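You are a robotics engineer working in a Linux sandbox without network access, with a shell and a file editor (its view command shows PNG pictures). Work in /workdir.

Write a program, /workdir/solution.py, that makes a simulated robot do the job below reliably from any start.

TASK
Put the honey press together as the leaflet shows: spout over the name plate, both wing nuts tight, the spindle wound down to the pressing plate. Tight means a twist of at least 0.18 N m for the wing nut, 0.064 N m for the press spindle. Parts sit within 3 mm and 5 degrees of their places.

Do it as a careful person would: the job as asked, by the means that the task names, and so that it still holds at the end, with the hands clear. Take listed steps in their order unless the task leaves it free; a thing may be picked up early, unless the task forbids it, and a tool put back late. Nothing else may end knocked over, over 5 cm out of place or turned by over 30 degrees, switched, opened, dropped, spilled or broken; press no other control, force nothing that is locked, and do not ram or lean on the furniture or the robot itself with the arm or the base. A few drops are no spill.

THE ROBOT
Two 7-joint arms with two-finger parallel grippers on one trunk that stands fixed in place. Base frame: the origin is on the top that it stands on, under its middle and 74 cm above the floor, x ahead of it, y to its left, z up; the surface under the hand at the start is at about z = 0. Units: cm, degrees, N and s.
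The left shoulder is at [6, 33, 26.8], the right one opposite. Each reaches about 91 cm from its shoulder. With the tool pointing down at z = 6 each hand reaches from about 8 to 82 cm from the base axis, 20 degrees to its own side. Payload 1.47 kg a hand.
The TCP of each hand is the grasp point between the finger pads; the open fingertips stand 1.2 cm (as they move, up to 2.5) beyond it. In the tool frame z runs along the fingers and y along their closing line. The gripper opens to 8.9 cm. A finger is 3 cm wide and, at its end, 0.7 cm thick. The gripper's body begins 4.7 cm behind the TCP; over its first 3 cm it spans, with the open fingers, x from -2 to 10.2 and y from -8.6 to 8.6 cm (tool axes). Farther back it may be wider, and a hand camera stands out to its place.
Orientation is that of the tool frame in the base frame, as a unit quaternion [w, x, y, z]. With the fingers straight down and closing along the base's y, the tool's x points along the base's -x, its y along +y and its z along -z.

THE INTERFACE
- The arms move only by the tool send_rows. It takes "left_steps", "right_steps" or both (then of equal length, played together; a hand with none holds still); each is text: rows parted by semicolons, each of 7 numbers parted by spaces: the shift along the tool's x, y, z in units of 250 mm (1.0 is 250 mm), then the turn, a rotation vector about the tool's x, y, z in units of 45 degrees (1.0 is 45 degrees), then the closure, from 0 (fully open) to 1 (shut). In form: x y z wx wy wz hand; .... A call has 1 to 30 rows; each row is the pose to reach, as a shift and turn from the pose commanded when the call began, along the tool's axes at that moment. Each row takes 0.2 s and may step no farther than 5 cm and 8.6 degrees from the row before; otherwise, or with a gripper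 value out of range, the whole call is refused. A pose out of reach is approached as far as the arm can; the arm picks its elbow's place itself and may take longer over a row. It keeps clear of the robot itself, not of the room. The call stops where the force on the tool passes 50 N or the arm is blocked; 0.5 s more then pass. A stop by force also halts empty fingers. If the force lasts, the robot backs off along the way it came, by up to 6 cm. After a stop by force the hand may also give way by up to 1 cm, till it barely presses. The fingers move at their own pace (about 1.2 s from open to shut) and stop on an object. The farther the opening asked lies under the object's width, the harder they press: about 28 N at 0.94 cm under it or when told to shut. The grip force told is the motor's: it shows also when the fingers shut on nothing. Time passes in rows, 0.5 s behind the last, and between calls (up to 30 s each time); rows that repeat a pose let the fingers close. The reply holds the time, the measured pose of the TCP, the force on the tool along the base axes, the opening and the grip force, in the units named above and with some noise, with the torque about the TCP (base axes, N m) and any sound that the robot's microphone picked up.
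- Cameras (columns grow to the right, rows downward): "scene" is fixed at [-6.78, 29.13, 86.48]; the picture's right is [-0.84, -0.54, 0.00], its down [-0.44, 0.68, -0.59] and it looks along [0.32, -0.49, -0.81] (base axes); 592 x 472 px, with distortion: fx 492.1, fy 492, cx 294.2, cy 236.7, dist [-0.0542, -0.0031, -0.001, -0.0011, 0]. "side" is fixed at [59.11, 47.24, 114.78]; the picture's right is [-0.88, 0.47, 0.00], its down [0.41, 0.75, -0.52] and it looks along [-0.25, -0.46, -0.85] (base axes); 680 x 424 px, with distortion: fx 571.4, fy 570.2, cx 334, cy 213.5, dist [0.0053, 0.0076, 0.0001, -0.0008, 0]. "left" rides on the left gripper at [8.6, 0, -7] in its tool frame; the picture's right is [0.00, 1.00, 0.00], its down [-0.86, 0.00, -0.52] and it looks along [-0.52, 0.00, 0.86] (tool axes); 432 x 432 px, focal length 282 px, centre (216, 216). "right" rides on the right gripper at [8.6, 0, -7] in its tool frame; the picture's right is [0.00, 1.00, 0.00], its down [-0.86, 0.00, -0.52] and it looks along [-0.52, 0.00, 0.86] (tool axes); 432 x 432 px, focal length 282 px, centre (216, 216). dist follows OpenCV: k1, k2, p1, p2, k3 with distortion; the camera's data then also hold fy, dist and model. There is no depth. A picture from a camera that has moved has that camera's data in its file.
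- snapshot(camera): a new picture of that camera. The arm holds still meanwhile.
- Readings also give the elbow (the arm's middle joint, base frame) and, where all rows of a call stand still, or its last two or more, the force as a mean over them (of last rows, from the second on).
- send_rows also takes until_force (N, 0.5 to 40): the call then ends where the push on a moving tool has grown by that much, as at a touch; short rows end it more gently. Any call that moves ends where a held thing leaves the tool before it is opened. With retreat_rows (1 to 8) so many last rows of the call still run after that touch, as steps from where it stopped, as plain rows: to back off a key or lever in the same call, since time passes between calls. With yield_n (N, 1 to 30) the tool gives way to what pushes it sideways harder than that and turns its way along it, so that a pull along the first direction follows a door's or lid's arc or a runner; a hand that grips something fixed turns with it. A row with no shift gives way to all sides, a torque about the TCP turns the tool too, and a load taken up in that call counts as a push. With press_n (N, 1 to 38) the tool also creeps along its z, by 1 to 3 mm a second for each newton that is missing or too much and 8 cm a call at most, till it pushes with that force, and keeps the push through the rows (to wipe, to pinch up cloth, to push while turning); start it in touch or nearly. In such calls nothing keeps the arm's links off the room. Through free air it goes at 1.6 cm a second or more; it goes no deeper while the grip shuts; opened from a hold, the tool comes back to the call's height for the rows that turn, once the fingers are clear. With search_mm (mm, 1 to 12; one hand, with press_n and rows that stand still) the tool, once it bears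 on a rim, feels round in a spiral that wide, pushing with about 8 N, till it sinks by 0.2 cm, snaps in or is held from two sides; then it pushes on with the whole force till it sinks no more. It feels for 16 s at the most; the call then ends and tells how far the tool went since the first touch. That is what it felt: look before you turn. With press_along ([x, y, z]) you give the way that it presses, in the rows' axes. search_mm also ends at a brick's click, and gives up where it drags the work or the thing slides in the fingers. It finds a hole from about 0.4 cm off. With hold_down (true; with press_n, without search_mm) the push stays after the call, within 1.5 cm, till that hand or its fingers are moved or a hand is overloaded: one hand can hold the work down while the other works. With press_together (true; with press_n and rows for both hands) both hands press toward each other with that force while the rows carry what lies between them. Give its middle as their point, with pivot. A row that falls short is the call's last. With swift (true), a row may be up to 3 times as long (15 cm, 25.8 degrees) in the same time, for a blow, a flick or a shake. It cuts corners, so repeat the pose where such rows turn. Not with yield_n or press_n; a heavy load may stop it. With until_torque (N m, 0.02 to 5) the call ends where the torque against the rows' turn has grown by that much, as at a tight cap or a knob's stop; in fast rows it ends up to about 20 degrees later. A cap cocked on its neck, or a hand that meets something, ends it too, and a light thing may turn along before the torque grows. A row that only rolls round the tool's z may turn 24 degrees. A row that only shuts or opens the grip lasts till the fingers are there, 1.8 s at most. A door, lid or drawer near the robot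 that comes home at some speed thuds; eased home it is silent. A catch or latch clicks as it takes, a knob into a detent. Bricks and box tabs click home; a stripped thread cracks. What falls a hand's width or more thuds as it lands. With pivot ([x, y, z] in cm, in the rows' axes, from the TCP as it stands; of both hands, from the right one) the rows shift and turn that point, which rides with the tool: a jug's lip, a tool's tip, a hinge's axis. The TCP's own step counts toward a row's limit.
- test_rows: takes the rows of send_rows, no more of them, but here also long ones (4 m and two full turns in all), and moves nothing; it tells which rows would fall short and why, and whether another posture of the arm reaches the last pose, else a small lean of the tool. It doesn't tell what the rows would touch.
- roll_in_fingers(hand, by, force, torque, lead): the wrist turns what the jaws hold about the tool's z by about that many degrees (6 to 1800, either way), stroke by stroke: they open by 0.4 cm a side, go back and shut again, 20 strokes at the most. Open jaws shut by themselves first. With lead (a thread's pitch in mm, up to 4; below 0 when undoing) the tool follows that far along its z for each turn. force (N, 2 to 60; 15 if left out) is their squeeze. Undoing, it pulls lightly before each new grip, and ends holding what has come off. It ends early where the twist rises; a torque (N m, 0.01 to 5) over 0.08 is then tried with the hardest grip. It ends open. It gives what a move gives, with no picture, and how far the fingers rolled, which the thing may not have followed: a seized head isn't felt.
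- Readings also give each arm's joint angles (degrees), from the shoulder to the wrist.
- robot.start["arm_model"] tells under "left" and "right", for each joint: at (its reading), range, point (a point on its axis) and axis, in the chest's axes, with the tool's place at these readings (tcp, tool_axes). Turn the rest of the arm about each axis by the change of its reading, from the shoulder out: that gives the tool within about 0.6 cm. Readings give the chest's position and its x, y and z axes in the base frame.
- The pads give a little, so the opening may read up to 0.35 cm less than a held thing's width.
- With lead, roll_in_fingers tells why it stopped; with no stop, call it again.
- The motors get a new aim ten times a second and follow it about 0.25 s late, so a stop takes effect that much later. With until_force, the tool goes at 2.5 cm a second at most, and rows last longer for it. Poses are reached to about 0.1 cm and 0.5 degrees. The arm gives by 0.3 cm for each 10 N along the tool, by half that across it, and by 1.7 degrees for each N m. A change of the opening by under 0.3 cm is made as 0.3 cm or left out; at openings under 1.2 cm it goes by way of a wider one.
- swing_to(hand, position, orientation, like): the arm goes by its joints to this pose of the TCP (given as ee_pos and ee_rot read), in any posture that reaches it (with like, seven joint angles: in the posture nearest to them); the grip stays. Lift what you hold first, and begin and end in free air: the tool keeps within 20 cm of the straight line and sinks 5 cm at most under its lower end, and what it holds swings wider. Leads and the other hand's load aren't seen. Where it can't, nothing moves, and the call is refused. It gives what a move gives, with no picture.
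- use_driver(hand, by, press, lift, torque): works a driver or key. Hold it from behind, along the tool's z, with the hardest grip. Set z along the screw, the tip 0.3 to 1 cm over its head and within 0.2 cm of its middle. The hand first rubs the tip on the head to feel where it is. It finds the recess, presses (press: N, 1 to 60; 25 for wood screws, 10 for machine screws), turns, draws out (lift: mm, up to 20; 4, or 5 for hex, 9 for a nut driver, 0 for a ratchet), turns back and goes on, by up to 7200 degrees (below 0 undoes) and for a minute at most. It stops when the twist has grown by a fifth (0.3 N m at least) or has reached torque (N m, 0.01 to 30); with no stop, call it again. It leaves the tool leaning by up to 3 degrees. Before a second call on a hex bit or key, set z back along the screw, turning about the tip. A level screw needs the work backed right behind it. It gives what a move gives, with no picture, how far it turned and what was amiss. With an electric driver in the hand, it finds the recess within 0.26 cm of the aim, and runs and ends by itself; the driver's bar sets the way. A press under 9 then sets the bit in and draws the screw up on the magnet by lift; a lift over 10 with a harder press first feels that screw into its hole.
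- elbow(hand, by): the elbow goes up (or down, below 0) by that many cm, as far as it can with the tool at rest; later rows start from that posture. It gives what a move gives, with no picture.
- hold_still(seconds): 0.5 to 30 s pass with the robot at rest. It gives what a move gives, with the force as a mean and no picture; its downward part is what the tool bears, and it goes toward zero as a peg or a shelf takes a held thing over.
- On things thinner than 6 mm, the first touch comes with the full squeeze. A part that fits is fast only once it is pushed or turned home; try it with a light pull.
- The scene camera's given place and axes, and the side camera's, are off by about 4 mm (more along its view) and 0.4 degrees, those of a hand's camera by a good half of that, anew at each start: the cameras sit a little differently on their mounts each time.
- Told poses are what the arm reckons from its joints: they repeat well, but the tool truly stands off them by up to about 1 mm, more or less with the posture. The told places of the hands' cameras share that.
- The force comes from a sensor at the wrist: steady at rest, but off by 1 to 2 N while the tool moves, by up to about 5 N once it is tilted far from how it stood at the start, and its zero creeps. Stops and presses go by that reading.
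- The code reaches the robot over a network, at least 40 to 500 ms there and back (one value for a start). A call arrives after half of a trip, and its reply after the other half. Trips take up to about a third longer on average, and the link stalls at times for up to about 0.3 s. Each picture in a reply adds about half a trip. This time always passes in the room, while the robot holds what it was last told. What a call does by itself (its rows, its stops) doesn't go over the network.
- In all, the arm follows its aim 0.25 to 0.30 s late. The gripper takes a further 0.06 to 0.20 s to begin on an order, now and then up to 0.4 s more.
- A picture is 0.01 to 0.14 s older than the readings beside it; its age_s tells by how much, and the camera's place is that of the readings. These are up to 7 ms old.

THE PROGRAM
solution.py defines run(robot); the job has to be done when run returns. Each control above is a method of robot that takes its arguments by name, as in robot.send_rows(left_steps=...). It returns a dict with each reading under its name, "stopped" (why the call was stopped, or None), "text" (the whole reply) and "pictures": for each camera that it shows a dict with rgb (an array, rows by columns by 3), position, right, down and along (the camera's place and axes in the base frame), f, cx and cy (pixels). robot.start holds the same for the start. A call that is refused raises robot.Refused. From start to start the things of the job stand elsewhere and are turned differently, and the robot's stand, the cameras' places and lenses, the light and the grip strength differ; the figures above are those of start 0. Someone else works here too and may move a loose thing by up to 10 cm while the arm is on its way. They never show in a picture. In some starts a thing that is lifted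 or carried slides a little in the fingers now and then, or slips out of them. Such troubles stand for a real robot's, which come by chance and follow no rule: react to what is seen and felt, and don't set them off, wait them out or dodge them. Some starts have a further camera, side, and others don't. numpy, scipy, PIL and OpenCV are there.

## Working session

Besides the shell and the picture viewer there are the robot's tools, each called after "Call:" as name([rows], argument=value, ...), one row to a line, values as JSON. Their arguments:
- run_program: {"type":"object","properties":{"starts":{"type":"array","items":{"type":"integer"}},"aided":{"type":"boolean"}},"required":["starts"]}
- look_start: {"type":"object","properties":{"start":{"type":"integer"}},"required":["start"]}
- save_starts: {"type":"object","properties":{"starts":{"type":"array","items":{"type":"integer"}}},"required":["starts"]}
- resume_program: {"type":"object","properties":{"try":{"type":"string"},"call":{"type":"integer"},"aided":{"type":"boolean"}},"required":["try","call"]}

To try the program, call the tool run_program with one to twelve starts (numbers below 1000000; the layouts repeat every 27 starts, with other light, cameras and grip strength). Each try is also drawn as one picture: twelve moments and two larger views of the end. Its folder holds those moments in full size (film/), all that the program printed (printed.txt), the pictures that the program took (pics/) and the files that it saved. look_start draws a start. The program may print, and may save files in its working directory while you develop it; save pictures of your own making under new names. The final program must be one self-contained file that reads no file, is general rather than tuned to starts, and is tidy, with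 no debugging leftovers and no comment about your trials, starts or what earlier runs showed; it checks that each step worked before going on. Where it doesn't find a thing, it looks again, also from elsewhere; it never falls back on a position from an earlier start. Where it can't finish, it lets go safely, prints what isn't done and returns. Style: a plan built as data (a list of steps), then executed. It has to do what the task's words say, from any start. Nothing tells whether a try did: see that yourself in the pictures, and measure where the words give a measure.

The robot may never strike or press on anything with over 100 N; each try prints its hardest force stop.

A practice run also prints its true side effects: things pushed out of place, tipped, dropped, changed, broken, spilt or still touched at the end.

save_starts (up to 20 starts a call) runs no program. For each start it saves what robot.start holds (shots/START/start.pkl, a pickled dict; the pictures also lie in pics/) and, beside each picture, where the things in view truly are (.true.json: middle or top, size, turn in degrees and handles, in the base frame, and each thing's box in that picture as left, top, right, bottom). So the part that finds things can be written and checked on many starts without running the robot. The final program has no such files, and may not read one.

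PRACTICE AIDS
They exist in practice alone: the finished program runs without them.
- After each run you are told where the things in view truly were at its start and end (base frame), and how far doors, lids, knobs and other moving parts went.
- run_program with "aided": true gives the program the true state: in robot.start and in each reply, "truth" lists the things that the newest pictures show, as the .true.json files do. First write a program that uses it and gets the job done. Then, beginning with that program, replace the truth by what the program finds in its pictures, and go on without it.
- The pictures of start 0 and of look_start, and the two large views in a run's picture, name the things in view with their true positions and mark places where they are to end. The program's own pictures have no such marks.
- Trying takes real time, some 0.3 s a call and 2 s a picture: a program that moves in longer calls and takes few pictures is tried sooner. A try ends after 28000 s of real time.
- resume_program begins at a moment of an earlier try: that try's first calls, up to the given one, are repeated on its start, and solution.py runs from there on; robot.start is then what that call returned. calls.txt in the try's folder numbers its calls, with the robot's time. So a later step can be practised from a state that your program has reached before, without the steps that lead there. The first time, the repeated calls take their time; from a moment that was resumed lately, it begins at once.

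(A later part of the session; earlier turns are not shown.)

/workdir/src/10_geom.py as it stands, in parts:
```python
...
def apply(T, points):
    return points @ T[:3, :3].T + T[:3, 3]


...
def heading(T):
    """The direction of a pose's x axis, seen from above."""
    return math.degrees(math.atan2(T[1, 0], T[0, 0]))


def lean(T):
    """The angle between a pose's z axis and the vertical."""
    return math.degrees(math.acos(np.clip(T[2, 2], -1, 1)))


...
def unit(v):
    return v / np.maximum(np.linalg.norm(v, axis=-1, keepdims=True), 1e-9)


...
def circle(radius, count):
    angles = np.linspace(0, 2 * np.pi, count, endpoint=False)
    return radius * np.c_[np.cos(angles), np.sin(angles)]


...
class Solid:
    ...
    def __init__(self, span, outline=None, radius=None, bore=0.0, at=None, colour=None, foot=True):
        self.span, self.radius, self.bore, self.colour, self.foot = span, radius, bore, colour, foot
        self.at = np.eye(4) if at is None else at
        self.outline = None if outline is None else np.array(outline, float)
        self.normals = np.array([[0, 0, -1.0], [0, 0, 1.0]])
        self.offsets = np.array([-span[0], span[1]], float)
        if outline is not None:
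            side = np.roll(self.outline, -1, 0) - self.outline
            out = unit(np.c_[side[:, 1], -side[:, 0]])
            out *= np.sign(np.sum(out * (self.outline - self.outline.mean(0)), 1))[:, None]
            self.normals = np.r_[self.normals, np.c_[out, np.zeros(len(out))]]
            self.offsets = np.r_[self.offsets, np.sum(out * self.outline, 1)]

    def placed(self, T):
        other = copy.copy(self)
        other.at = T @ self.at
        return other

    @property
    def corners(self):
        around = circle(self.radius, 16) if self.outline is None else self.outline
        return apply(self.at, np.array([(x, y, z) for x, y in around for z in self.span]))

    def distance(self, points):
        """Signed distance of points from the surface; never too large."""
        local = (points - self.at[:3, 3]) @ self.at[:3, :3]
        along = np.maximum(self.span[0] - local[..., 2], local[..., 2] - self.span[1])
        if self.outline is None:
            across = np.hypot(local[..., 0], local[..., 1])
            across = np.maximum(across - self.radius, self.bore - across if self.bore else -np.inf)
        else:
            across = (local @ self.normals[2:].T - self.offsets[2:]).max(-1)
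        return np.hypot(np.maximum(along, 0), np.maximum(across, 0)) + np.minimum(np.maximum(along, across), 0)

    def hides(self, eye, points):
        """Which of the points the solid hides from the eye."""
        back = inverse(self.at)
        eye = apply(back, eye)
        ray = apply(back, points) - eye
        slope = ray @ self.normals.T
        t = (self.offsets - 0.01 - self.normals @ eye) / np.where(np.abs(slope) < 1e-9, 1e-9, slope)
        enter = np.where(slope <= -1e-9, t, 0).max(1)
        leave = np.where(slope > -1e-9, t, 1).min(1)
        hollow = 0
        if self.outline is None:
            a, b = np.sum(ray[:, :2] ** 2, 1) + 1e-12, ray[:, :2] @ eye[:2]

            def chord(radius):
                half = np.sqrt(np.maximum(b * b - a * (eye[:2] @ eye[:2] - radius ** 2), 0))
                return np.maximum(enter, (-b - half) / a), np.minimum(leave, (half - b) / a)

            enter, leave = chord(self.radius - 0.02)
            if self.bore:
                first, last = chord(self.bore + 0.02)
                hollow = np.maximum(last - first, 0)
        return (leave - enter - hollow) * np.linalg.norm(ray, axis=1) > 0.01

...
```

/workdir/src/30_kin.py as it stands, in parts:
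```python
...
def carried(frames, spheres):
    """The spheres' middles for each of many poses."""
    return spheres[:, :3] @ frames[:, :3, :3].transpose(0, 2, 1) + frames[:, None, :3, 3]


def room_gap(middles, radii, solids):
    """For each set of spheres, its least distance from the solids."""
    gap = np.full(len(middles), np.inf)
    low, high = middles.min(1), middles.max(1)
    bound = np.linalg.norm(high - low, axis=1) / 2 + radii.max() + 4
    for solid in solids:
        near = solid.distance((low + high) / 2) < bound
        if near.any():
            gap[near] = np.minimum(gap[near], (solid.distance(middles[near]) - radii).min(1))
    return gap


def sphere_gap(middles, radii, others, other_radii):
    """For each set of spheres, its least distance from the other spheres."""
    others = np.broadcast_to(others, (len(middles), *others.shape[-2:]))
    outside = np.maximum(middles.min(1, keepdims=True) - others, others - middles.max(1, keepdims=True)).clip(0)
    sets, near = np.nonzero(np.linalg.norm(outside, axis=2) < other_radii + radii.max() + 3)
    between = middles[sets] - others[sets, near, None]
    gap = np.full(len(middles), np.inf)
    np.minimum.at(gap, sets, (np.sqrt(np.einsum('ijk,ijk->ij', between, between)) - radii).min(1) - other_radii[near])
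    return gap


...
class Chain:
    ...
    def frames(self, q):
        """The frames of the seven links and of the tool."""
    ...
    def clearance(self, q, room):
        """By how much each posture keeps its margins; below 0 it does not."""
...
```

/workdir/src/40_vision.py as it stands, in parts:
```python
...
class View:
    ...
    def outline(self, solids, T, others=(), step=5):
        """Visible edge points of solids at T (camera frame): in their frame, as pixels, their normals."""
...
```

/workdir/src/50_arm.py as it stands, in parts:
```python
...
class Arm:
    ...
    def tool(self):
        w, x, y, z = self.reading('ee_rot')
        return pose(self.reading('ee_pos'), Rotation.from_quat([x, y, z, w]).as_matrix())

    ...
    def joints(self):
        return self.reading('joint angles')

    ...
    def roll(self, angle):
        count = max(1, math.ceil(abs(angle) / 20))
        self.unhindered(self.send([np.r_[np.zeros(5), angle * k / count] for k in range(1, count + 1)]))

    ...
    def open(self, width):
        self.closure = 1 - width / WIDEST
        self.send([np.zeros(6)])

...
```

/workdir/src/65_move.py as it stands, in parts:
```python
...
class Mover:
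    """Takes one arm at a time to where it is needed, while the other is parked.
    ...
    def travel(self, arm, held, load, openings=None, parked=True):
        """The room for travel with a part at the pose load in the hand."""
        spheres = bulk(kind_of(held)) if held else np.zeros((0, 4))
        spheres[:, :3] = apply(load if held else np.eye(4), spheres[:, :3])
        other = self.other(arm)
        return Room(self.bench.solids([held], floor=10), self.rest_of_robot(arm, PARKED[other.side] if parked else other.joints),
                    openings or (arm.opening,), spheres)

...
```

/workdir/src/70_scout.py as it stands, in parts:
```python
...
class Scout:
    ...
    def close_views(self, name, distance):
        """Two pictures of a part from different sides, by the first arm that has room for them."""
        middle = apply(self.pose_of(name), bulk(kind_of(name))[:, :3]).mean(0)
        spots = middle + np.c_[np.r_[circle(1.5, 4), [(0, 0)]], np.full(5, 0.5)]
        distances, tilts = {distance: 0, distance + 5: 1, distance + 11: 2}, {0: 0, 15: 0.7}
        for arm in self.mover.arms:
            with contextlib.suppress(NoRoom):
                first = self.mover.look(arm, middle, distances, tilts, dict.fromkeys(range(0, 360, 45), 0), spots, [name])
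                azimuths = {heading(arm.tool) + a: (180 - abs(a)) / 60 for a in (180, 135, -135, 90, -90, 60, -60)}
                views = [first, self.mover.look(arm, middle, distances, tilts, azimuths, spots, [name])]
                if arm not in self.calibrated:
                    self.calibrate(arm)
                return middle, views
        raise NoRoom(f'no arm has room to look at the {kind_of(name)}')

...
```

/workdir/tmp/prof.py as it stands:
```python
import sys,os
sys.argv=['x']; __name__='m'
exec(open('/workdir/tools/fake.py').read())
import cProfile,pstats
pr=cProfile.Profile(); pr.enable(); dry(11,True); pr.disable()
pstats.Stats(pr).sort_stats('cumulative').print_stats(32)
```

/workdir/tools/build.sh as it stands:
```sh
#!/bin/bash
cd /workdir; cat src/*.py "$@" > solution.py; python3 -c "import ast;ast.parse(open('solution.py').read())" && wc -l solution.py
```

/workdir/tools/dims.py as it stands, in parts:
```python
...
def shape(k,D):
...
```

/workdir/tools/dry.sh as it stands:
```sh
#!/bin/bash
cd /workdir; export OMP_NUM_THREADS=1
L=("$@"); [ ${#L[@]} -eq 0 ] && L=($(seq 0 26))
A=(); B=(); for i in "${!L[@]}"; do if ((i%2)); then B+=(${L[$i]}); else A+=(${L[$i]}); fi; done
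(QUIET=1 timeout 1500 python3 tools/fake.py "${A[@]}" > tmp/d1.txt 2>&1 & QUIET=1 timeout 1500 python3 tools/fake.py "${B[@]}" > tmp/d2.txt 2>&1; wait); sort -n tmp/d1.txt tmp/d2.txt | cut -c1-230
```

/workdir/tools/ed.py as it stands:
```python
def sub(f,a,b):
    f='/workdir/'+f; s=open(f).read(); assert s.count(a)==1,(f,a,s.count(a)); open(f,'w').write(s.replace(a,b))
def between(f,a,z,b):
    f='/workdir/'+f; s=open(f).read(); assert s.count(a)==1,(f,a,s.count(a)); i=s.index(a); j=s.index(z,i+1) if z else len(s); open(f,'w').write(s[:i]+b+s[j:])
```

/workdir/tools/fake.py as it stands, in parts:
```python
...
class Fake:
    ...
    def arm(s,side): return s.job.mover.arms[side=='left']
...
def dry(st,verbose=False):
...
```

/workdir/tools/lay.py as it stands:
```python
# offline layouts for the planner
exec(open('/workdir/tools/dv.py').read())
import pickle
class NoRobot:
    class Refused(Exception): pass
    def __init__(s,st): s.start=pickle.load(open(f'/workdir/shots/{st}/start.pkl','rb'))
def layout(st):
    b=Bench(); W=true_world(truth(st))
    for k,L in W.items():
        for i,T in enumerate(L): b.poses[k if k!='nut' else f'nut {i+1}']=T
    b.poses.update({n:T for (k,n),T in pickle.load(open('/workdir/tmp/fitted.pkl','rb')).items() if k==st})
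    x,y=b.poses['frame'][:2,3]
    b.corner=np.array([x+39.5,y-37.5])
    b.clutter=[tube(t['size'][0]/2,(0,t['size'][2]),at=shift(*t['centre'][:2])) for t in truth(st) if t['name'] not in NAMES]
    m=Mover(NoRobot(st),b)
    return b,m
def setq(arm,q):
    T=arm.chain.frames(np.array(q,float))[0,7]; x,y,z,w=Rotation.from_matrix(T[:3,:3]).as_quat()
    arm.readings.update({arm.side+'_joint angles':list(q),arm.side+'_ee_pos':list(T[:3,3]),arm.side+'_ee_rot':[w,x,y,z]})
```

```bash
cd /workdir; export OMP_NUM_THREADS=1; cat > tmp/e.py <<'E'
exec(open('/workdir/tools/ed.py').read())
sub('src/30_kin.py',"return spheres[:, :3] @ frames[:, :3, :3].transpose(0, 2, 1) + frames[:, None, :3, 3]","return (frames[:, :3, :3] @ spheres[:, :3].T + frames[:, :3, 3:]).transpose(0, 2, 1)")
between('src/30_kin.py','def room_gap(','def sphere_gap(','''def room_gap(middles, radii, solids):
    """For each set of spheres, its least distance from the solids that are near."""
    gap = np.full(len(middles), np.inf)
    low, high = np.array([solid.bounds for solid in solids]).transpose(1, 0, 2)[..., None]
    near = np.maximum(middles.min(1).T - high, low - middles.max(1).T).max(1) < radii.max() + 3
    for solid, sets in zip(solids, near):
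        if sets.any():
            gap[sets] = np.minimum(gap[sets], (solid.distance(middles[sets]) - radii).min(1))
    return gap


''')
sub('src/30_kin.py','its least distance from the other spheres."""','its least distance from the other spheres that are near."""')
between('src/10_geom.py','        self.at = np.eye(4) if at is None else at\n','    def hides(','''        self.outline = None if outline is None else np.array(outline, float)
        self.normals = np.array([[0, 0, -1.0], [0, 0, 1.0]])
        self.offsets = np.array([-span[0], span[1]], float)
        if outline is not None:
            side = np.roll(self.outline, -1, 0) - self.outline
            out = unit(np.c_[side[:, 1], -side[:, 0]])
            out *= np.sign(np.sum(out * (self.outline - self.outline.mean(0)), 1))[:, None]
            self.normals = np.r_[self.normals, np.c_[out, np.zeros(len(out))]]
            self.offsets = np.r_[self.offsets, np.sum(out * self.outline, 1)]
        self.at = np.eye(4)
        self.corners = np.array([(x, y, z) for x, y in (circle(radius, 16) if outline is None else outline) for z in span])
        self.move(self.at if at is None else at)

    def move(self, T):
        self.at, self.corners = T @ self.at, apply(T, self.corners)
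        self.bounds = np.array([self.corners.min(0), self.corners.max(0)])
        return self

    def placed(self, T):
        return copy.copy(self).move(T)

    def distance(self, points):
        """Signed distance of points from the surface; never too large."""
        local = self.at[:3, :3].T @ (points.reshape(-1, 3) - self.at[:3, 3]).T
        along = np.maximum(self.span[0] - local[2], local[2] - self.span[1])
        if self.outline is None:
            across = np.sqrt(local[0] ** 2 + local[1] ** 2)
            across = np.maximum(across - self.radius, self.bore - across if self.bore else -np.inf)
        else:
            across = (self.normals[2:] @ local - self.offsets[2:, None]).max(0)
        outside = np.sqrt(np.maximum(along, 0) ** 2 + np.maximum(across, 0) ** 2)
        return (outside + np.minimum(np.maximum(along, across), 0)).reshape(points.shape[:-1])

''')
E
python3 tmp/e.py; grep -n "\.at\b" src/*.py | grep -v "grip.at\|seat.at\|self.at\|lie.at" ; timeout 500 python3 tmp/prof.py 2>&1 | cut -c1-170 | grep -v "^$" | sed -n 15,44p
```

```text
src/30_kin.py:81:    np.minimum.at(gap, sets, (np.sqrt(np.einsum('ijk,ijk->ij', between, between)) - radii).min(1) - other_radii[near])
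11 42s calls 418 swings 61 gap 1.5(wing nutr292) | pnR14 btR14(w0.5) peR0 brR0 n1R30 >30/5cm/up2 n1R14 n2R0 >30/4cm/up2 n2R0 seR0
         18071730 function calls (18069205 primitive calls) in 42.362 seconds
   Ordered by: cumulative time
   List reduced from 557 to 32 due to restriction <32>
   ncalls  tottime  percall  cumtime  percall filename:lineno(function)
        1    0.001    0.001   42.376   42.376 <string>:58(dry)
      100    0.022    0.000   32.406    0.324 <string>:1214(plan)
      100    0.028    0.000   31.040    0.310 <string>:557(solve)
        7    0.000    0.000   26.421    3.774 <string>:1869(mount)
      352    0.229    0.001   24.777    0.070 <string>:472(follow)
       12    0.000    0.000   24.672    2.056 <string>:1723(next_errand)
       12    0.002    0.000   24.672    2.056 <string>:1697(errand_onward)
       12    0.002    0.000   24.380    2.032 <string>:1614(errand)
      219    0.034    0.000   20.209    0.092 <string>:568(rate)
        4    0.016    0.004   19.314    4.828 <string>:1634(errand_to_spot)
       10    0.036    0.004   17.759    1.776 <string>:1642(complete)
     4956    0.217    0.000   16.293    0.003 <string>:453(clearance)
       56    0.032    0.001   13.446    0.240 <string>:1253(look)
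       23    0.003    0.000   12.168    0.529 <string>:1407(close_views)
       66    0.007    0.000   12.165    0.184 <string>:1250(go)
     6172    2.290    0.000   11.683    0.002 <string>:433(track)
       22    0.000    0.000   11.658    0.530 <string>:35(<lambda>)
        3    0.000    0.000   11.292    3.764 <string>:1783(clear_way)
     6141    0.109    0.000   10.121    0.002 <string>:375(hand_gap)
       19    0.000    0.000   10.055    0.529 <string>:1851(sits)
    25965    4.730    0.000    9.320    0.000 <string>:352(sphere_gap)
    20736    1.813    0.000    8.567    0.000 <string>:341(room_gap)
    33696    5.273    0.000    6.783    0.000 <string>:410(frames)
  1406669    6.546    0.000    6.546    0.000 {method 'reduce' of 'numpy.ufunc' objects}
       12    0.012    0.001    5.801    0.483 <string>:1593(picks)
```

```bash
cd /workdir; cp -r src bak/src4; tools/build.sh; timeout 575 tools/dry.sh 0 1 2 3 4 5 6 7 8 9 10 12 13 14; cat tmp/d1.txt tmp/d2.txt | wc -l
```

```text
2034 solution.py
0 119s calls 457 swings 53 gap 2.5( the panr108) | pnR15 btR15 peR0 brR0 n1R0 >90/11cm/up2 n1R22 >30/7cm/up2 n1R0 n2R35 >20/7cm/up2 n2R0 seR29 >74/20cm/up6 seR39
1 23s calls 394 swings 53 gap 2.6(e basketr148) | pnR0 btR29(w0.5) peR0 brR0 n1R10 >30/7cm/up2 n1R0 n2R14 seR0
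2 57s calls 420 swings 63 gap 0.6(wing nutr223) | pnR0 btR14(w0.5) peR15 brR0 n1R10 >30/33cm/up12 n1R29 n2R10 >30/12cm/up2 n2R0 seR14
3 77s calls 424 swings 67 gap 1.2(wing nutr302) | pnR14 btR15(w0.5) peR0 brR0 n1L20 >30/6cm/up12 n1R0 n2R50 >30/9cm/up2 n2R0 seR1
4 60s calls 459 swings 52 gap 0.5( the barr394) | pnR0 btR0 peR0 brR0 n1R2 >94/7cm/up2 n1L8 >30/5cm/up6 n1R15 n2R10 >30/5cm/up2 n2R0 seR14 >75/23cm/up2 seR0
5 68s calls 439 swings 56 gap 1.8(he postsr184) | pnR0 btR14 peR0 brR0 n1R0 n2R0(w1.5) >89/19cm/up6 n2R11 >30/1cm/up2 n2R0 seR14(w1.1) >75/7cm/up2 seR29
6 69s calls 436 swings 57 gap 1.9(he postsr187) | pnR0 btR14 peR0 brR0 n1R0(w3.4) >90/21cm/up6 n1R22 >30/1cm/up2 n1R0 n2R9 >30/6cm/up2 n2R0 seR0
7 38s calls 408 swings 39 gap 1.8( the barr341) | pnR14 btR14(w0.5) peR0 brR0 n1R30 >10/4cm/up2 n1R0 n2R0 seR0 >69/14cm/up2 seR0
8 39s calls 413 swings 48 gap 1.9(wing nutr290) | pnR0 btR0 peR0 brR0 n1R10 >20/11cm/up2 n1R0 n2R20 >10/2cm/up2 n2R14 seR14
9 95s calls 456 swings 43 gap 2.4(wing nutr212) | pnR0 btR14 peR0 brR0 n1R20 >30/6cm/up2 n1R0 n2R30(w1.2) >89/12cm/up2 n2L11 >30/1cm/up6 n2R0 seR0 >69/29cm/up2 seR39
10 103s calls 437 swings 50 gap 1.7(wing nutr239) n2R29(w2.2) >91/19cm/up12 | pnR0 btR14 peR0 brR0 n1R0 >30/9cm/up2 n1R0 n2R9 >30/7cm/up2 n2R0 seR1
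12 7s calls 57 swings 18 gap 1.7(hin reachr44) FAIL see that the second wing nut stays within reach: no arm has room to look at the nut
13 101s calls 457 swings 50 gap 1.5(he postsr206) n1R29(w3.9) >90/18cm/up20 | pnR15 btR14 peR0 brR0 n1R11 >30/6cm/up2 n1R0 n2R0 >90/8cm/up2 n2R22 >30/1cm/up2 n2R0 seR0
14 64s calls 435 swings 47 gap 0.9(ame plater78) | pnR14 btR14 peR0 brR0 n1R15(w1.2) >90/16cm/up2 n1R11 >30/1cm/up2 n1R0 n2R10 >30/7cm/up2 n2R0 seR1
14
```

```bash
cd /workdir; timeout 575 tools/dry.sh 15 16 17 18 19 20 21 22 23 24 25 26
```

```text
15 152s calls 437 swings 52 gap 3.1(wing nutr317) | pnR14 btR14 peR0 brR0 n1R30(w3.4) >90/23cm/up2 n1R11 >30/1cm/up2 n1R0 n2R10 >30/9cm/up2 n2R0 seR0
16 50s calls 381 swings 36 gap 2.2(wing nutr313) | pnR0 btR15 peR0 brR0 n1R0(w1.2) >90/18cm/up2 n1R11 >30/7cm/up2 n1R0 n2R20 >30/10cm/up2 n2R0 FAIL start the spindle in the bar: there is no way to get the spindle to its place
17 20s calls 428 swings 37 gap 2.2(he postsr181) | pnR14 btR14 peR0 brR0 n1R15(w3.4) >91/6cm/up2 n1R22 >30/1cm/up2 n1R0 n2R35 >30/16cm/up2 n2R0 seR0
18 73s calls 448 swings 73 gap 1.2( the panr111) | pnR14 btR0 peR14 brR0 n1R29(w3.9) >90/6cm/up2 n1R11 >30/18cm/up2 n1R29 n2R0 >30/28cm/up20 n2R15 seR14
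19 30s calls 388 swings 36 gap 2.5(he postsr185) | pnL14 btR15 peR0 brR0 n1R15 n2R49 >10/8cm/up2 n2R29 seR0
20 31s calls 443 swings 65 gap 2.5(e basketr132) | pnR14 btR15 peR0 brR0 n1R0(w2.2) >90/16cm/up2 n1R10 >30/1cm/up2 n1R0 n2L10 >30/15cm/up2 n2R0 seR39
21 39s calls 442 swings 61 gap 2.1(hin reachr50) | pnR15 btR14 peR0 brR0 n1R0 >90/18cm/up2 n1R11 >30/1cm/up2 n1R0 n2R29 >30/12cm/up2 n2R0 seR0
22 85s calls 457 swings 42 gap 2.0( the panr111) | pnL15 btR0 peR0 brR0 n1R10 >30/19cm/up2 n1R14 n2R29(w3.9) >90/6cm/up2 n2R11 >90/1cm/up2 n2R22 >30/1cm/up2 n2R0 seR0
23 32s calls 411 swings 44 gap 1.9(wing nutr292) | pnR15 btR14(w0.5) peR0 brR0 n1R29 >10/7cm/up2 n1R0 n2R10 >30/1cm/up2 n2R0 seR0
24 45s calls 413 swings 49 gap 1.5( the barr368) | pnR14 btR14(w0.5) peR0 brR0 n1R30 >10/10cm/up2 n1R0 n2R20 >20/3cm/up6 n2R0 seR0
25 30s calls 427 swings 32 gap 1.5( the panr113) | pnR14 btR0 peR0 brR0 n1R0 >90/8cm/up2 n1R11 >30/1cm/up2 n1R0 n2R30 >10/5cm/up2 n2R0 seR29
26 78s calls 428 swings 37 gap 1.6(e basketr147) | pnR15 btR0 peR0 brR0 n1R14(w3.9) >90/11cm/up2 n1R22 >30/8cm/up2 n1R14 n2R9 >30/3cm/up2 n2R0 seR0
```

```bash
cd /workdir; export OMP_NUM_THREADS=1; cat > tmp/t.py <<'E'
import sys,os
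sys.argv=['x']; __name__='m'
exec(open('/workdir/tools/fake.py').read())
np.set_printoptions(precision=2,suppress=True,linewidth=170)
_st=Mover.start
def start(s,arm,routes):
    try: return _st(s,arm,routes)
    except NoRoom as e:
        print('start fail',arm.side,len(routes),arm.joints,arm.tool[:3,3], arm.chain.clearance(arm.joints[None],s.travel(arm,None,None))); raise
Mover.start=start
j=dry(12,True)
for n,T in j.poses.items(): print(n,T[:3,3],heading(T),lean(T))
print(j.bench.corner,[(c.at[:2,3],c.radius) for c in j.bench.clutter])
E
python3 tmp/t.py
```

```text
see that the first wing nut stays within reach 2.4s 46 [-90.62 -23.76  71.04 125.54  24.9   64.81 102.64]
start fail right 0 [ 139.38  -54.7   -33.81  154.51  152.19  -76.71 -144.86] [ 11.36 -20.29  21.4 ] [0.96]
start fail left 0 [-10. -20.   0.  95.   0. 105.   0.] [39.06 38.84 47.79] [7.5]
12 5s calls 57 swings 18 gap 1.7(hin reachr44) FAIL see that the second wing nut stays within reach: no arm has room to look at the nut
frame [ 28.  -15.5   0. ] 0.0 0.0
pan [16.41 17.79  0.  ] 160.0 8.537736462515939e-07
basket [ 23.6 -40.9   0. ] -68.00000000000001 0.0
plate [ 38.  -34.9   0. ] -99.0 0.0
bar [14.3 -8.6  0. ] -85.0 8.537736462515939e-07
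nut 1 [ 47.4  -42.06   0.92] -17.59720659288482 89.27632921892787
nut 2 [ 10.85 -22.41   0.97] 24.88803604577904 89.27122311274445
spindle [36.45  7.84  0.38] 59.136329459636904 74.3276972443939
leaflet [ 56.  -16.9   0. ] 0.0 0.0
rest [ 41.2 -18.5   0. ] -89.99999999999999 0.0
[ 67.5 -53. ] []
```

```bash
cd /workdir; export OMP_NUM_THREADS=1; cat > tmp/e.py <<'E'
exec(open('/workdir/tools/ed.py').read())
sub('src/70_scout.py',"{0: 0, 15: 0.7}\n        for arm","{0: 0, 15: 0.7, -15: 2.5}\n        for arm")
sub('src/70_scout.py',"for a in (180, 135, -135, 90, -90, 60, -60)}","for a in (180, 135, -135, 90, -90, 60, -60, 35, -35)}")
E
python3 tmp/e.py; timeout 500 tools/dry.sh 12 1; tools/build.sh dev/aid.py dev/trace.py
```

```text
1 21s calls 394 swings 53 gap 2.6(e basketr148) | pnR0 btR29(w0.5) peR0 brR0 n1R10 >30/7cm/up2 n1R0 n2R14 seR0
12 40s calls 455 swings 53 gap 0.8(wing nutr213) | pnR0 btR14 peR0 brR0 n1R0 >89/13cm/up2 n1R22 >30/1cm/up2 n1R0 n2R29(w3.4) >89/31cm/up6 n2R10 >30/1cm/up2 n2R0 seR0
2145 solution.py
```

Call:
run_program(starts=[3,4,5,7,9,10,13,14,15,17,18,19], aided=true)

```text
start 3: the program ran to its end; ended at 2244 s after 1106 calls; force stops 0; side effects: none; picture: runs/021_start3/film.png
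truly, at the start (base frame, cm): drip pan middle [15.7, 8.6, 1.5], turned 112.0 degrees; comb basket middle [15.4, -20.8, 4.0], turned -151.0 degrees; pressing plate middle [46.6, -38.2, 2.4], turned 160.0 degrees; cross bar middle [46.0, 7.2, 1.2], turned -82.0 degrees; wing nut middle [37.9, -28.9, 0.9], turned 147.0 degrees; wing nut middle [35.1, -40.8, 0.9], turned 107.0 degrees; press spindle middle [44.8, -12.8, 5.4], turned 89.0 degrees; honey press leaflet middle [61.9, -10.5, 13.3], turned -90.0 degrees; spindle rest middle [44.8, -12.8, 2.0], turned -91.0 degrees; honey press frame middle [33.0, -10.5, 8.0], turned -90.0 degrees
truly, at the end (base frame, cm): drip pan middle [31.6, -10.6, 3.3], turned -88.0 degrees; comb basket middle [33.1, -10.6, 6.2], turned -122.0 degrees; pressing plate middle [33.1, -10.6, 9.8], turned 132.0 degrees; cross bar middle [33.1, -10.4, 14.7], turned -90.0 degrees; wing nut middle [33.0, -18.3, 16.1], turned -26.0 degrees; wing nut middle [33.0, -2.7, 16.1], turned 123.0 degrees; press spindle middle [33.1, -10.4, 16.9], turned 120.0 degrees; honey press frame middle [33.0, -10.5, 8.0], turned -90.0 degrees; spindle rest middle [44.8, -12.9, 2.0], turned -91.0 degrees; honey press leaflet middle [61.9, -10.5, 13.3], turned -90.0 degrees; feed lid middle [41.5, 39.0, 5.0], turned 90.0 degrees
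set the drip pan in the frame, spout over the name plate: the pan does not sit in the fingers as it should
The honey press is assembled.
calls 1106 cpu 80

start 4: the program ran to its end; ended at 1919 s after 1190 calls; force stops 0; side effects: none; picture: runs/021_start4/film.png
truly, at the start (base frame, cm): drip pan middle [24.6, 16.5, 1.5], turned -138.0 degrees; comb basket middle [28.7, -29.9, 4.0], turned -37.0 degrees; pressing plate middle [41.3, -36.4, 2.4], turned 161.0 degrees; cross bar middle [45.3, 11.9, 1.2], turned 80.0 degrees; wing nut middle [19.2, -11.2, 0.9], turned 67.0 degrees; wing nut middle [44.9, -27.6, 0.9], turned -41.0 degrees; press spindle middle [49.9, -9.7, 1.6], turned 4.0 degrees; honey press leaflet middle [61.9, -10.5, 13.3], turned -90.0 degrees; spindle rest middle [44.8, -14.6, 2.0], turned -89.0 degrees; honey press frame middle [33.0, -10.5, 8.0], turned -90.0 degrees
truly, at the end (base frame, cm): drip pan middle [31.5, -10.6, 3.3], turned -89.0 degrees; comb basket middle [33.0, -10.7, 6.2], turned -37.0 degrees; pressing plate middle [33.1, -10.7, 9.8], turned -109.0 degrees; cross bar middle [33.0, -10.5, 14.7], turned 90.0 degrees; wing nut middle [33.0, -2.7, 16.1], turned 66.0 degrees; wing nut middle [33.0, -18.3, 16.1], turned 71.0 degrees; press spindle middle [33.0, -10.5, 16.9], turned 153.0 degrees; honey press frame middle [33.0, -10.5, 8.0], turned -90.0 degrees; spindle rest middle [44.8, -14.6, 2.0], turned -89.0 degrees; honey press leaflet middle [61.9, -10.5, 13.3], turned -90.0 degrees; feed lid middle [41.5, 39.0, 5.0], turned 90.0 degrees
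start the spindle in the bar: the spindle does not go into its place
The honey press is assembled.
calls 1190 cpu 82

start 5: the program ran to its end; ended at 2339 s after 1288 calls; force stops 0; side effects: none; picture: runs/021_start5/film.png
truly, at the start (base frame, cm): drip pan middle [31.6, 18.0, 1.5], turned -89.0 degrees; comb basket middle [26.6, -29.6, 4.0], turned -146.0 degrees; pressing plate middle [42.5, -31.1, 2.4], turned 71.0 degrees; cross bar middle [47.5, 11.6, 1.2], turned -86.0 degrees; wing nut middle [45.8, -4.3, 1.9], turned -167.0 degrees; wing nut middle [45.9, -12.4, 1.7], turned -17.0 degrees; press spindle middle [24.4, 2.9, 1.7], turned -102.0 degrees; honey press leaflet middle [61.9, -10.5, 13.3], turned -90.0 degrees; spindle rest middle [46.9, -9.1, 2.0], turned -77.0 degrees; honey press frame middle [33.0, -10.5, 8.0], turned -90.0 degrees; feed lid middle [41.5, 39.0, 5.0], turned 90.0 degrees; cone strainer middle [27.0, 39.5, 4.0], turned -90.0 degrees
truly, at the end (base frame, cm): drip pan middle [31.5, -10.4, 3.3], turned -90.0 degrees; comb basket middle [32.9, -10.4, 6.2], turned -149.0 degrees; pressing plate middle [33.0, -10.3, 9.8], turned 159.0 degrees; cross bar middle [33.0, -10.5, 14.7], turned -90.0 degrees; wing nut middle [33.0, -18.3, 16.1], turned 92.0 degrees; wing nut middle [33.0, -2.7, 16.1], turned 65.0 degrees; press spindle middle [33.0, -10.5, 16.9], turned -116.0 degrees; honey press frame middle [33.0, -10.5, 8.0], turned -90.0 degrees; spindle rest middle [46.9, -9.1, 2.0], turned -77.0 degrees; honey press leaflet middle [61.9, -10.5, 13.3], turned -90.0 degrees; feed lid middle [41.5, 39.0, 5.0], turned 90.0 degrees
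set the drip pan in the frame, spout over the name plate: the right arm was stopped in row 11 (right hand): the held thing left the tool
set the drip pan in the frame, spout over the name plate: the right arm was stopped in row 5 (right hand): the held thing left the tool
stand the basket in the pan: the basket is no longer where it was
start the first wing nut: the fingers did not close on the nut
start the second wing nut: there is no way to get the nut to its place
The honey press is assembled.
calls 1288 cpu 106

start 7: the program ran to its end; ended at 1615 s after 1049 calls; force stops 0; side effects: none; picture: runs/021_start7/film.png
truly, at the start (base frame, cm): drip pan middle [15.4, 2.8, 1.5], turned 68.0 degrees; comb basket middle [16.6, -22.8, 4.0], turned -115.0 degrees; pressing plate middle [37.3, -41.3, 2.4], turned 35.0 degrees; cross bar middle [35.9, 11.4, 1.2], turned -80.0 degrees; wing nut middle [33.7, -31.2, 0.9], turned 2.0 degrees; wing nut middle [47.2, -19.3, 1.9], turned 178.0 degrees; press spindle middle [44.7, -9.8, 2.0], turned 147.0 degrees; honey press leaflet middle [61.5, -17.2, 13.3], turned -90.0 degrees; spindle rest middle [47.4, -14.3, 2.0], turned -92.0 degrees; honey press frame middle [33.0, -15.5, 8.0], turned -90.0 degrees; feed lid middle [41.5, 34.0, 5.0], turned 90.0 degrees
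truly, at the end (base frame, cm): drip pan middle [31.5, -15.4, 3.3], turned -91.0 degrees; comb basket middle [33.0, -15.4, 6.2], turned -57.0 degrees; pressing plate middle [33.0, -15.4, 9.8], turned 125.0 degrees; cross bar middle [33.0, -15.5, 14.7], turned -90.0 degrees; wing nut middle [33.0, -23.3, 16.1], turned -91.0 degrees; wing nut middle [33.0, -7.7, 16.1], turned -178.0 degrees; press spindle middle [33.0, -15.5, 16.9], turned 1.0 degrees; honey press frame middle [33.0, -15.5, 8.0], turned -90.0 degrees; spindle rest middle [47.4, -14.3, 2.0], turned -92.0 degrees; honey press leaflet middle [61.5, -17.2, 13.3], turned -90.0 degrees; feed lid middle [41.5, 34.0, 5.0], turned 90.0 degrees
stand the basket in the pan: the basket is no longer where it was
The honey press is assembled.
calls 1049 cpu 58

start 9: the program ran to its end; ended at 2250 s after 1157 calls; force stops 0; side effects: none; picture: runs/021_start9/film.png
truly, at the start (base frame, cm): drip pan middle [18.7, 5.2, 1.5], turned -112.0 degrees; comb basket middle [24.6, -34.5, 4.0], turned 127.0 degrees; pressing plate middle [42.9, -41.2, 2.4], turned -128.0 degrees; cross bar middle [44.4, 11.3, 1.2], turned -98.0 degrees; wing nut middle [46.0, -32.2, 0.9], turned 157.0 degrees; wing nut middle [21.7, -17.3, 0.9], turned 116.0 degrees; press spindle middle [48.0, -15.8, 2.0], turned 13.0 degrees; honey press frame middle [33.0, -15.5, 8.0], turned -90.0 degrees; honey press leaflet middle [61.9, -15.5, 13.3], turned -90.0 degrees; spindle rest middle [46.2, -18.5, 2.0], turned -90.0 degrees
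truly, at the end (base frame, cm): drip pan middle [31.6, -15.5, 3.3], turned -90.0 degrees; comb basket middle [33.0, -15.5, 6.2], turned 98.0 degrees; pressing plate middle [33.1, -15.5, 9.8], turned -66.0 degrees; cross bar middle [33.1, -15.5, 14.7], turned -90.0 degrees; wing nut middle [40.1, -36.4, 0.8], turned 150.0 degrees; wing nut middle [33.0, -23.3, 16.1], turned 98.0 degrees; press spindle middle [48.0, -15.8, 2.0], turned 13.0 degrees; spindle rest middle [46.2, -18.5, 2.0], turned -90.0 degrees; honey press frame middle [33.0, -15.5, 8.0], turned -90.0 degrees; honey press leaflet middle [61.9, -15.5, 13.3], turned -90.0 degrees; feed lid middle [41.5, 34.0, 5.0], turned 90.0 degrees
start the first wing nut: the right arm was stopped in row 6 (right hand): the held thing left the tool
start the first wing nut: there is no way to get the nut to its place
start the second wing nut: there is no way to get the nut to its place
start the second wing nut: there is no way to get the nut to its place
start the second wing nut: there is no way to get the nut to its place
start the second wing nut: there is no way to get the nut to its place
start the second wing nut: there is no way to get the nut to its place
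start the second wing nut: there is no way to get the nut to its place
start the second wing nut: there is no way to get the nut to its place
start the second wing nut: there is no way to get the nut to its place
Not done: start the second wing nut; tighten the second wing nut; start the spindle in the bar; wind the spindle down to the plate; look the press over
calls 1157 cpu 1348

start 10: the program ran to its end; ended at 1497 s after 1015 calls; force stops 0; side effects: none; picture: runs/021_start10/film.png
truly, at the start (base frame, cm): drip pan middle [17.6, -0.5, 1.5], turned 165.0 degrees; comb basket middle [20.1, -47.6, 4.0], turned -6.0 degrees; pressing plate middle [36.5, -42.9, 2.4], turned -27.0 degrees; cross bar middle [35.8, -3.6, 1.2], turned -100.0 degrees; wing nut middle [43.0, -9.3, 0.9], turned -78.0 degrees; wing nut middle [15.9, -27.8, 0.9], turned -92.0 degrees; press spindle middle [41.1, -23.1, 5.4], turned 86.0 degrees; honey press leaflet middle [55.9, -29.2, 13.3], turned -90.0 degrees; spindle rest middle [41.1, -23.1, 2.0], turned -94.0 degrees; honey press frame middle [28.0, -25.5, 8.0], turned -90.0 degrees; feed lid middle [36.5, 24.0, 5.0], turned 90.0 degrees; cone strainer middle [22.0, 24.5, 4.0], turned -90.0 degrees
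truly, at the end (base frame, cm): drip pan middle [26.6, -25.6, 3.3], turned -90.0 degrees; comb basket middle [28.1, -25.6, 6.2], turned 53.0 degrees; pressing plate middle [28.2, -25.5, 9.8], turned -87.0 degrees; cross bar middle [27.9, -25.5, 14.7], turned -90.0 degrees; wing nut middle [28.0, -33.3, 16.1], turned -85.0 degrees; wing nut middle [15.2, -28.1, 0.9], turned -126.0 degrees; press spindle middle [41.1, -23.1, 5.4], turned 86.0 degrees; honey press frame middle [28.0, -25.5, 8.0], turned -90.0 degrees; spindle rest middle [41.1, -23.1, 2.0], turned -94.0 degrees; honey press leaflet middle [55.9, -29.2, 13.3], turned -90.0 degrees; juicer leaflet middle [56.9, 49.5, 13.3], turned -90.0 degrees
find the press and its parts: the name plate is not in sight
start the second wing nut: something is in the way of the right hand
start the second wing nut: there is no way to get the nut to its place
start the second wing nut: the fingers did not close on the nut
start the second wing nut: there is no way to get the nut to its place
start the second wing nut: there is no way to get the nut to its place
start the second wing nut: there is no way to get the nut to its place
start the second wing nut: there is no way to get the nut to its place
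start the second wing nut: there is no way to get the nut to its place
Not done: start the second wing nut; tighten the second wing nut; start the spindle in the bar; wind the spindle down to the plate; look the press over
calls 1015 cpu 151

start 13: the program ran to its end; ended at 1893 s after 1093 calls; force stops 0; side effects: none; picture: runs/021_start13/film.png
truly, at the start (base frame, cm): drip pan middle [21.2, 2.2, 1.5], turned -86.0 degrees; comb basket middle [15.9, -50.1, 4.0], turned 59.0 degrees; pressing plate middle [31.6, -48.2, 2.4], turned -119.0 degrees; cross bar middle [42.7, -8.3, 1.2], turned -81.0 degrees; wing nut middle [17.9, -28.1, 0.9], turned -88.0 degrees; wing nut middle [41.5, -39.8, 0.9], turned 167.0 degrees; press spindle middle [42.1, -28.1, 5.4], turned 89.0 degrees; honey press leaflet middle [56.9, -25.5, 13.3], turned -90.0 degrees; spindle rest middle [42.1, -28.1, 2.0], turned -91.0 degrees; honey press frame middle [28.0, -25.5, 8.0], turned -90.0 degrees; feed lid middle [36.5, 24.0, 5.0], turned 90.0 degrees; cone strainer middle [22.0, 24.5, 4.0], turned -90.0 degrees
truly, at the end (base frame, cm): drip pan middle [26.5, -25.6, 3.3], turned -89.0 degrees; comb basket middle [28.0, -25.6, 6.2], turned 147.0 degrees; pressing plate middle [28.1, -25.6, 9.8], turned -87.0 degrees; cross bar middle [28.1, -25.4, 14.7], turned -90.0 degrees; wing nut middle [28.0, -33.3, 16.1], turned 49.0 degrees; wing nut middle [37.1, -44.1, 0.8], turned 144.0 degrees; press spindle middle [42.1, -28.1, 5.4], turned 89.0 degrees; spindle rest middle [42.1, -28.1, 2.0], turned -91.0 degrees; honey press leaflet middle [56.9, -25.5, 13.3], turned -90.0 degrees; honey press frame middle [28.0, -25.5, 8.0], turned -90.0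 degrees; juicer leaflet middle [56.9, 49.5, 13.3], turned -90.0 degrees
lay the pressing plate in the basket: the right arm was stopped in row 6 (right hand): the held thing left the tool
start the first wing nut: the right arm was stopped in row 2 (right hand): the held thing left the tool
start the second wing nut: there is no way to get the nut to its place
start the second wing nut: there is no way to get the nut to its place
start the second wing nut: there is no way to get the nut to its place
start the second wing nut: there is no way to get the nut to its place
start the second wing nut: there is no way to get the nut to its place
start the second wing nut: there is no way to get the nut to its place
start the second wing nut: there is no way to get the nut to its place
start the second wing nut: there is no way to get the nut to its place
Not done: start the second wing nut; tighten the second wing nut; start the spindle in the bar; wind the spindle down to the plate; look the press over
calls 1093 cpu 1396

start 14: the program ran to its end; ended at 926 s after 638 calls; force stops 0; side effects: none; picture: runs/021_start14/film.png
truly, at the start (base frame, cm): drip pan middle [22.7, 5.3, 1.5], turned 31.0 degrees; comb basket middle [12.6, -19.2, 4.0], turned -40.0 degrees; pressing plate middle [35.8, -47.9, 2.4], turned 18.0 degrees; cross bar middle [39.8, -2.1, 1.2], turned -97.0 degrees; wing nut middle [41.6, -18.6, 0.9], turned -77.0 degrees; wing nut middle [40.6, -38.2, 0.9], turned -46.0 degrees; press spindle middle [42.3, -26.6, 5.4], turned 93.0 degrees; honey press leaflet middle [56.9, -25.5, 13.3], turned -90.0 degrees; spindle rest middle [42.3, -26.6, 2.0], turned -87.0 degrees; honey press frame middle [28.0, -25.5, 8.0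], turned -90.0 degrees; feed lid middle [36.5, 24.0, 5.0], turned 90.0 degrees; cone strainer middle [22.0, 24.5, 4.0], turned -90.0 degrees
truly, at the end (base frame, cm): drip pan middle [26.5, -25.3, 3.3], turned -92.0 degrees; comb basket middle [28.0, -25.3, 6.2], turned -160.0 degrees; pressing plate middle [28.1, -25.3, 9.8], turned 138.0 degrees; cross bar middle [40.2, -2.2, 1.5], turned -96.0 degrees; wing nut middle [41.6, -18.6, 0.9], turned -77.0 degrees; wing nut middle [40.6, -38.2, 0.9], turned -46.0 degrees; press spindle middle [42.3, -26.6, 5.4], turned 93.0 degrees; honey press leaflet middle [56.9, -25.5, 13.3], turned -90.0 degrees; spindle rest middle [42.3, -26.6, 2.0], turned -87.0 degrees; honey press frame middle [28.0, -25.5, 8.0], turned -90.0 degrees; feed lid middle [36.5, 24.0, 5.0], turned 90.0 degrees; cone strainer middle [22.0, 24.5, 4.0], turned -90.0 degrees; juicer auger middle [40.5, 37.0, 4.1], turned -90.0 degrees; juicer leaflet middle [56.9, 49.5, 13.3], turned -90.0 degrees
put the cross bar on the posts: the right arm was stopped in row 7 (right hand): the held thing left the tool
put the cross bar on the posts: the bar is no longer where it was
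put the cross bar on the posts: the bar is no longer where it was
put the cross bar on the posts: the bar is no longer where it was
put the cross bar on the posts: the bar is no longer where it was
put the cross bar on the posts: the fingers did not close on the bar
put the cross bar on the posts: the bar is no longer where it was
put the cross bar on the posts: the bar is no longer where it was
Not done: put the cross bar on the posts; start the first wing nut; tighten the first wing nut; start the second wing nut; tighten the second wing nut; start the spindle in the bar; wind the spindle down to the plate; look the press over
calls 638 cpu 83

start 15: the program ran to its end; ended at 1913 s after 1091 calls; force stops 0; side effects: none; picture: runs/021_start15/film.png
truly, at the start (base frame, cm): drip pan middle [17.0, -2.8, 1.5], turned -180.0 degrees; comb basket middle [27.5, -38.7, 4.0], turned -144.0 degrees; pressing plate middle [40.6, -39.5, 2.4], turned -85.0 degrees; cross bar middle [43.3, 9.2, 1.2], turned -78.0 degrees; wing nut middle [18.6, -16.8, 0.9], turned -43.0 degrees; wing nut middle [46.5, -29.6, 0.9], turned -52.0 degrees; press spindle middle [48.1, -18.9, 5.4], turned 89.0 degrees; honey press leaflet middle [61.9, -15.5, 13.3], turned -90.0 degrees; spindle rest middle [48.1, -18.9, 2.0], turned -91.0 degrees; honey press frame middle [33.0, -15.5, 8.0], turned -90.0 degrees; feed lid middle [41.5, 34.0, 5.0], turned 90.0 degrees
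truly, at the end (base frame, cm): drip pan middle [31.5, -15.5, 3.3], turned -89.0 degrees; comb basket middle [32.9, -15.6, 6.2], turned -114.0 degrees; pressing plate middle [32.9, -15.6, 9.8], turned -54.0 degrees; cross bar middle [33.1, -15.4, 14.7], turned -90.0 degrees; wing nut middle [33.0, -7.7, 16.1], turned -54.0 degrees; wing nut middle [33.0, -23.3, 16.1], turned 33.0 degrees; press spindle middle [33.1, -15.4, 16.9], turned 91.0 degrees; honey press frame middle [33.0, -15.5, 8.0], turned -90.0 degrees; spindle rest middle [48.1, -18.9, 2.0], turned -91.0 degrees; honey press leaflet middle [61.9, -15.5, 13.3], turned -90.0 degrees; feed lid middle [41.5, 34.0, 5.0], turned 90.0 degrees
The honey press is assembled.
calls 1091 cpu 193

start 17: the program ran to its end; ended at 1855 s after 1078 calls; force stops 0; side effects: none; picture: runs/021_start17/film.png
truly, at the start (base frame, cm): drip pan middle [14.7, -7.0, 1.5], turned -156.0 degrees; comb basket middle [18.5, -44.1, 4.0], turned -109.0 degrees; pressing plate middle [38.4, -39.8, 2.4], turned -152.0 degrees; cross bar middle [45.5, -1.9, 1.2], turned -83.0 degrees; wing nut middle [32.5, -5.5, 0.9], turned 84.0 degrees; wing nut middle [44.1, -31.1, 1.7], turned 4.0 degrees; press spindle middle [44.5, -24.4, 5.4], turned 96.0 degrees; honey press leaflet middle [60.5, -19.5, 13.3], turned -90.0 degrees; honey press frame middle [33.0, -20.5, 8.0], turned -90.0 degrees; spindle rest middle [44.5, -24.4, 2.0], turned -84.0 degrees; feed lid middle [41.5, 29.0, 5.0], turned 90.0 degrees
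truly, at the end (base frame, cm): drip pan middle [31.5, -20.5, 3.3], turned -88.0 degrees; comb basket middle [33.1, -20.4, 6.2], turned -23.0 degrees; pressing plate middle [33.2, -20.4, 9.8], turned -122.0 degrees; cross bar middle [33.0, -20.4, 14.7], turned -90.0 degrees; wing nut middle [33.0, -12.7, 16.1], turned 2.0 degrees; wing nut middle [33.0, -28.3, 16.1], turned -60.0 degrees; press spindle middle [33.0, -20.4, 16.9], turned 122.0 degrees; honey press frame middle [33.0, -20.5, 8.0], turned -90.0 degrees; spindle rest middle [44.4, -24.4, 2.0], turned -84.0 degrees; honey press leaflet middle [60.5, -19.5, 13.3], turned -90.0 degrees; juicer auger middle [45.5, 42.0, 4.1], turned -90.0 degrees
start the first wing nut: the right arm was stopped in row 6 (right hand): the held thing left the tool
The honey press is assembled.
calls 1078 cpu 65

start 18: the program ran to its end; ended at 3120 s after 1590 calls; force stops 0; side effects: none; picture: runs/021_start18/film.png
truly, at the start (base frame, cm): drip pan middle [18.1, 12.7, 1.5], turned 142.0 degrees; comb basket middle [35.3, -38.0, 4.0], turned -72.0 degrees; pressing plate middle [14.7, -12.7, 2.4], turned -8.0 degrees; cross bar middle [37.6, 20.1, 1.2], turned 90.0 degrees; wing nut middle [28.2, -25.5, 0.9], turned -153.0 degrees; wing nut middle [20.5, -4.1, 0.9], turned -3.0 degrees; press spindle middle [42.4, 4.3, 1.7], turned 146.0 degrees; spindle rest middle [46.2, -13.5, 2.0], turned -90.0 degrees; honey press frame middle [33.0, -10.5, 8.0], turned -90.0 degrees; honey press leaflet middle [61.9, -10.5, 13.3], turned -90.0 degrees; feed lid middle [41.5, 39.0, 5.0], turned 90.0 degrees
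truly, at the end (base frame, cm): drip pan middle [31.6, -10.5, 3.3], turned -89.0 degrees; comb basket middle [33.2, -10.4, 6.2], turned 23.0 degrees; pressing plate middle [33.2, -10.4, 9.8], turned 51.0 degrees; cross bar middle [33.0, -10.5, 14.7], turned 90.0 degrees; wing nut middle [33.0, -18.3, 16.1], turned -88.0 degrees; wing nut middle [33.0, -2.7, 16.1], turned 6.0 degrees; press spindle middle [33.0, -10.5, 16.9], turned 114.0 degrees; honey press frame middle [33.0, -10.5, 8.0], turned -90.0 degrees; spindle rest middle [46.2, -13.5, 2.0], turned -90.0 degrees; honey press leaflet middle [61.9, -10.5, 13.3], turned -90.0 degrees; feed lid middle [41.5, 39.0, 5.0], turned 90.0 degrees
stand the basket in the pan: the right arm was stopped in row 7 (right hand): the held thing left the tool
start the first wing nut: the fingers did not close on the nut
start the first wing nut: the fingers did not close on the nut
start the first wing nut: the fingers did not close on the nut
start the first wing nut: the fingers did not close on the nut
start the spindle in the bar: the right arm was stopped in row 6 (right hand): the held thing left the tool
The honey press is assembled.
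calls 1590 cpu 191

start 19: the program ran to its end; ended at 1794 s after 977 calls; force stops 0; side effects: none; picture: runs/021_start19/film.png
truly, at the start (base frame, cm): drip pan middle [18.9, -2.9, 1.5], turned 7.0 degrees; comb basket middle [19.2, -46.0, 4.0], turned 133.0 degrees; pressing plate middle [33.0, -48.1, 2.4], turned -136.0 degrees; cross bar middle [47.6, -2.2, 1.2], turned -82.0 degrees; wing nut middle [45.2, -23.8, 1.9], turned 173.0 degrees; wing nut middle [20.6, -25.7, 0.9], turned -139.0 degrees; press spindle middle [44.6, -28.8, 5.4], turned 83.0 degrees; honey press frame middle [33.0, -25.5, 8.0], turned -90.0 degrees; honey press leaflet middle [61.9, -25.5, 13.3], turned -90.0 degrees; spindle rest middle [44.6, -28.8, 2.0], turned -97.0 degrees; feed lid middle [41.5, 24.0, 5.0], turned 90.0 degrees; cone strainer middle [27.0, 24.5, 4.0], turned -90.0 degrees
truly, at the end (base frame, cm): drip pan middle [31.4, -25.5, 3.3], turned -91.0 degrees; comb basket middle [32.9, -25.5, 6.2], turned -137.0 degrees; pressing plate middle [32.9, -25.5, 9.8], turned -47.0 degrees; cross bar middle [33.0, -25.5, 14.7], turned -90.0 degrees; wing nut middle [33.0, -33.3, 16.1], turned 94.0 degrees; wing nut middle [33.0, -17.7, 16.1], turned -82.0 degrees; press spindle middle [33.0, -25.5, 16.9], turned 90.0 degrees; honey press frame middle [33.0, -25.5, 8.0], turned -90.0 degrees; spindle rest middle [44.6, -28.8, 2.0], turned -97.0 degrees; honey press leaflet middle [61.9, -25.5, 13.3], turned -90.0 degrees
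The honey press is assembled.
calls 977 cpu 58
```

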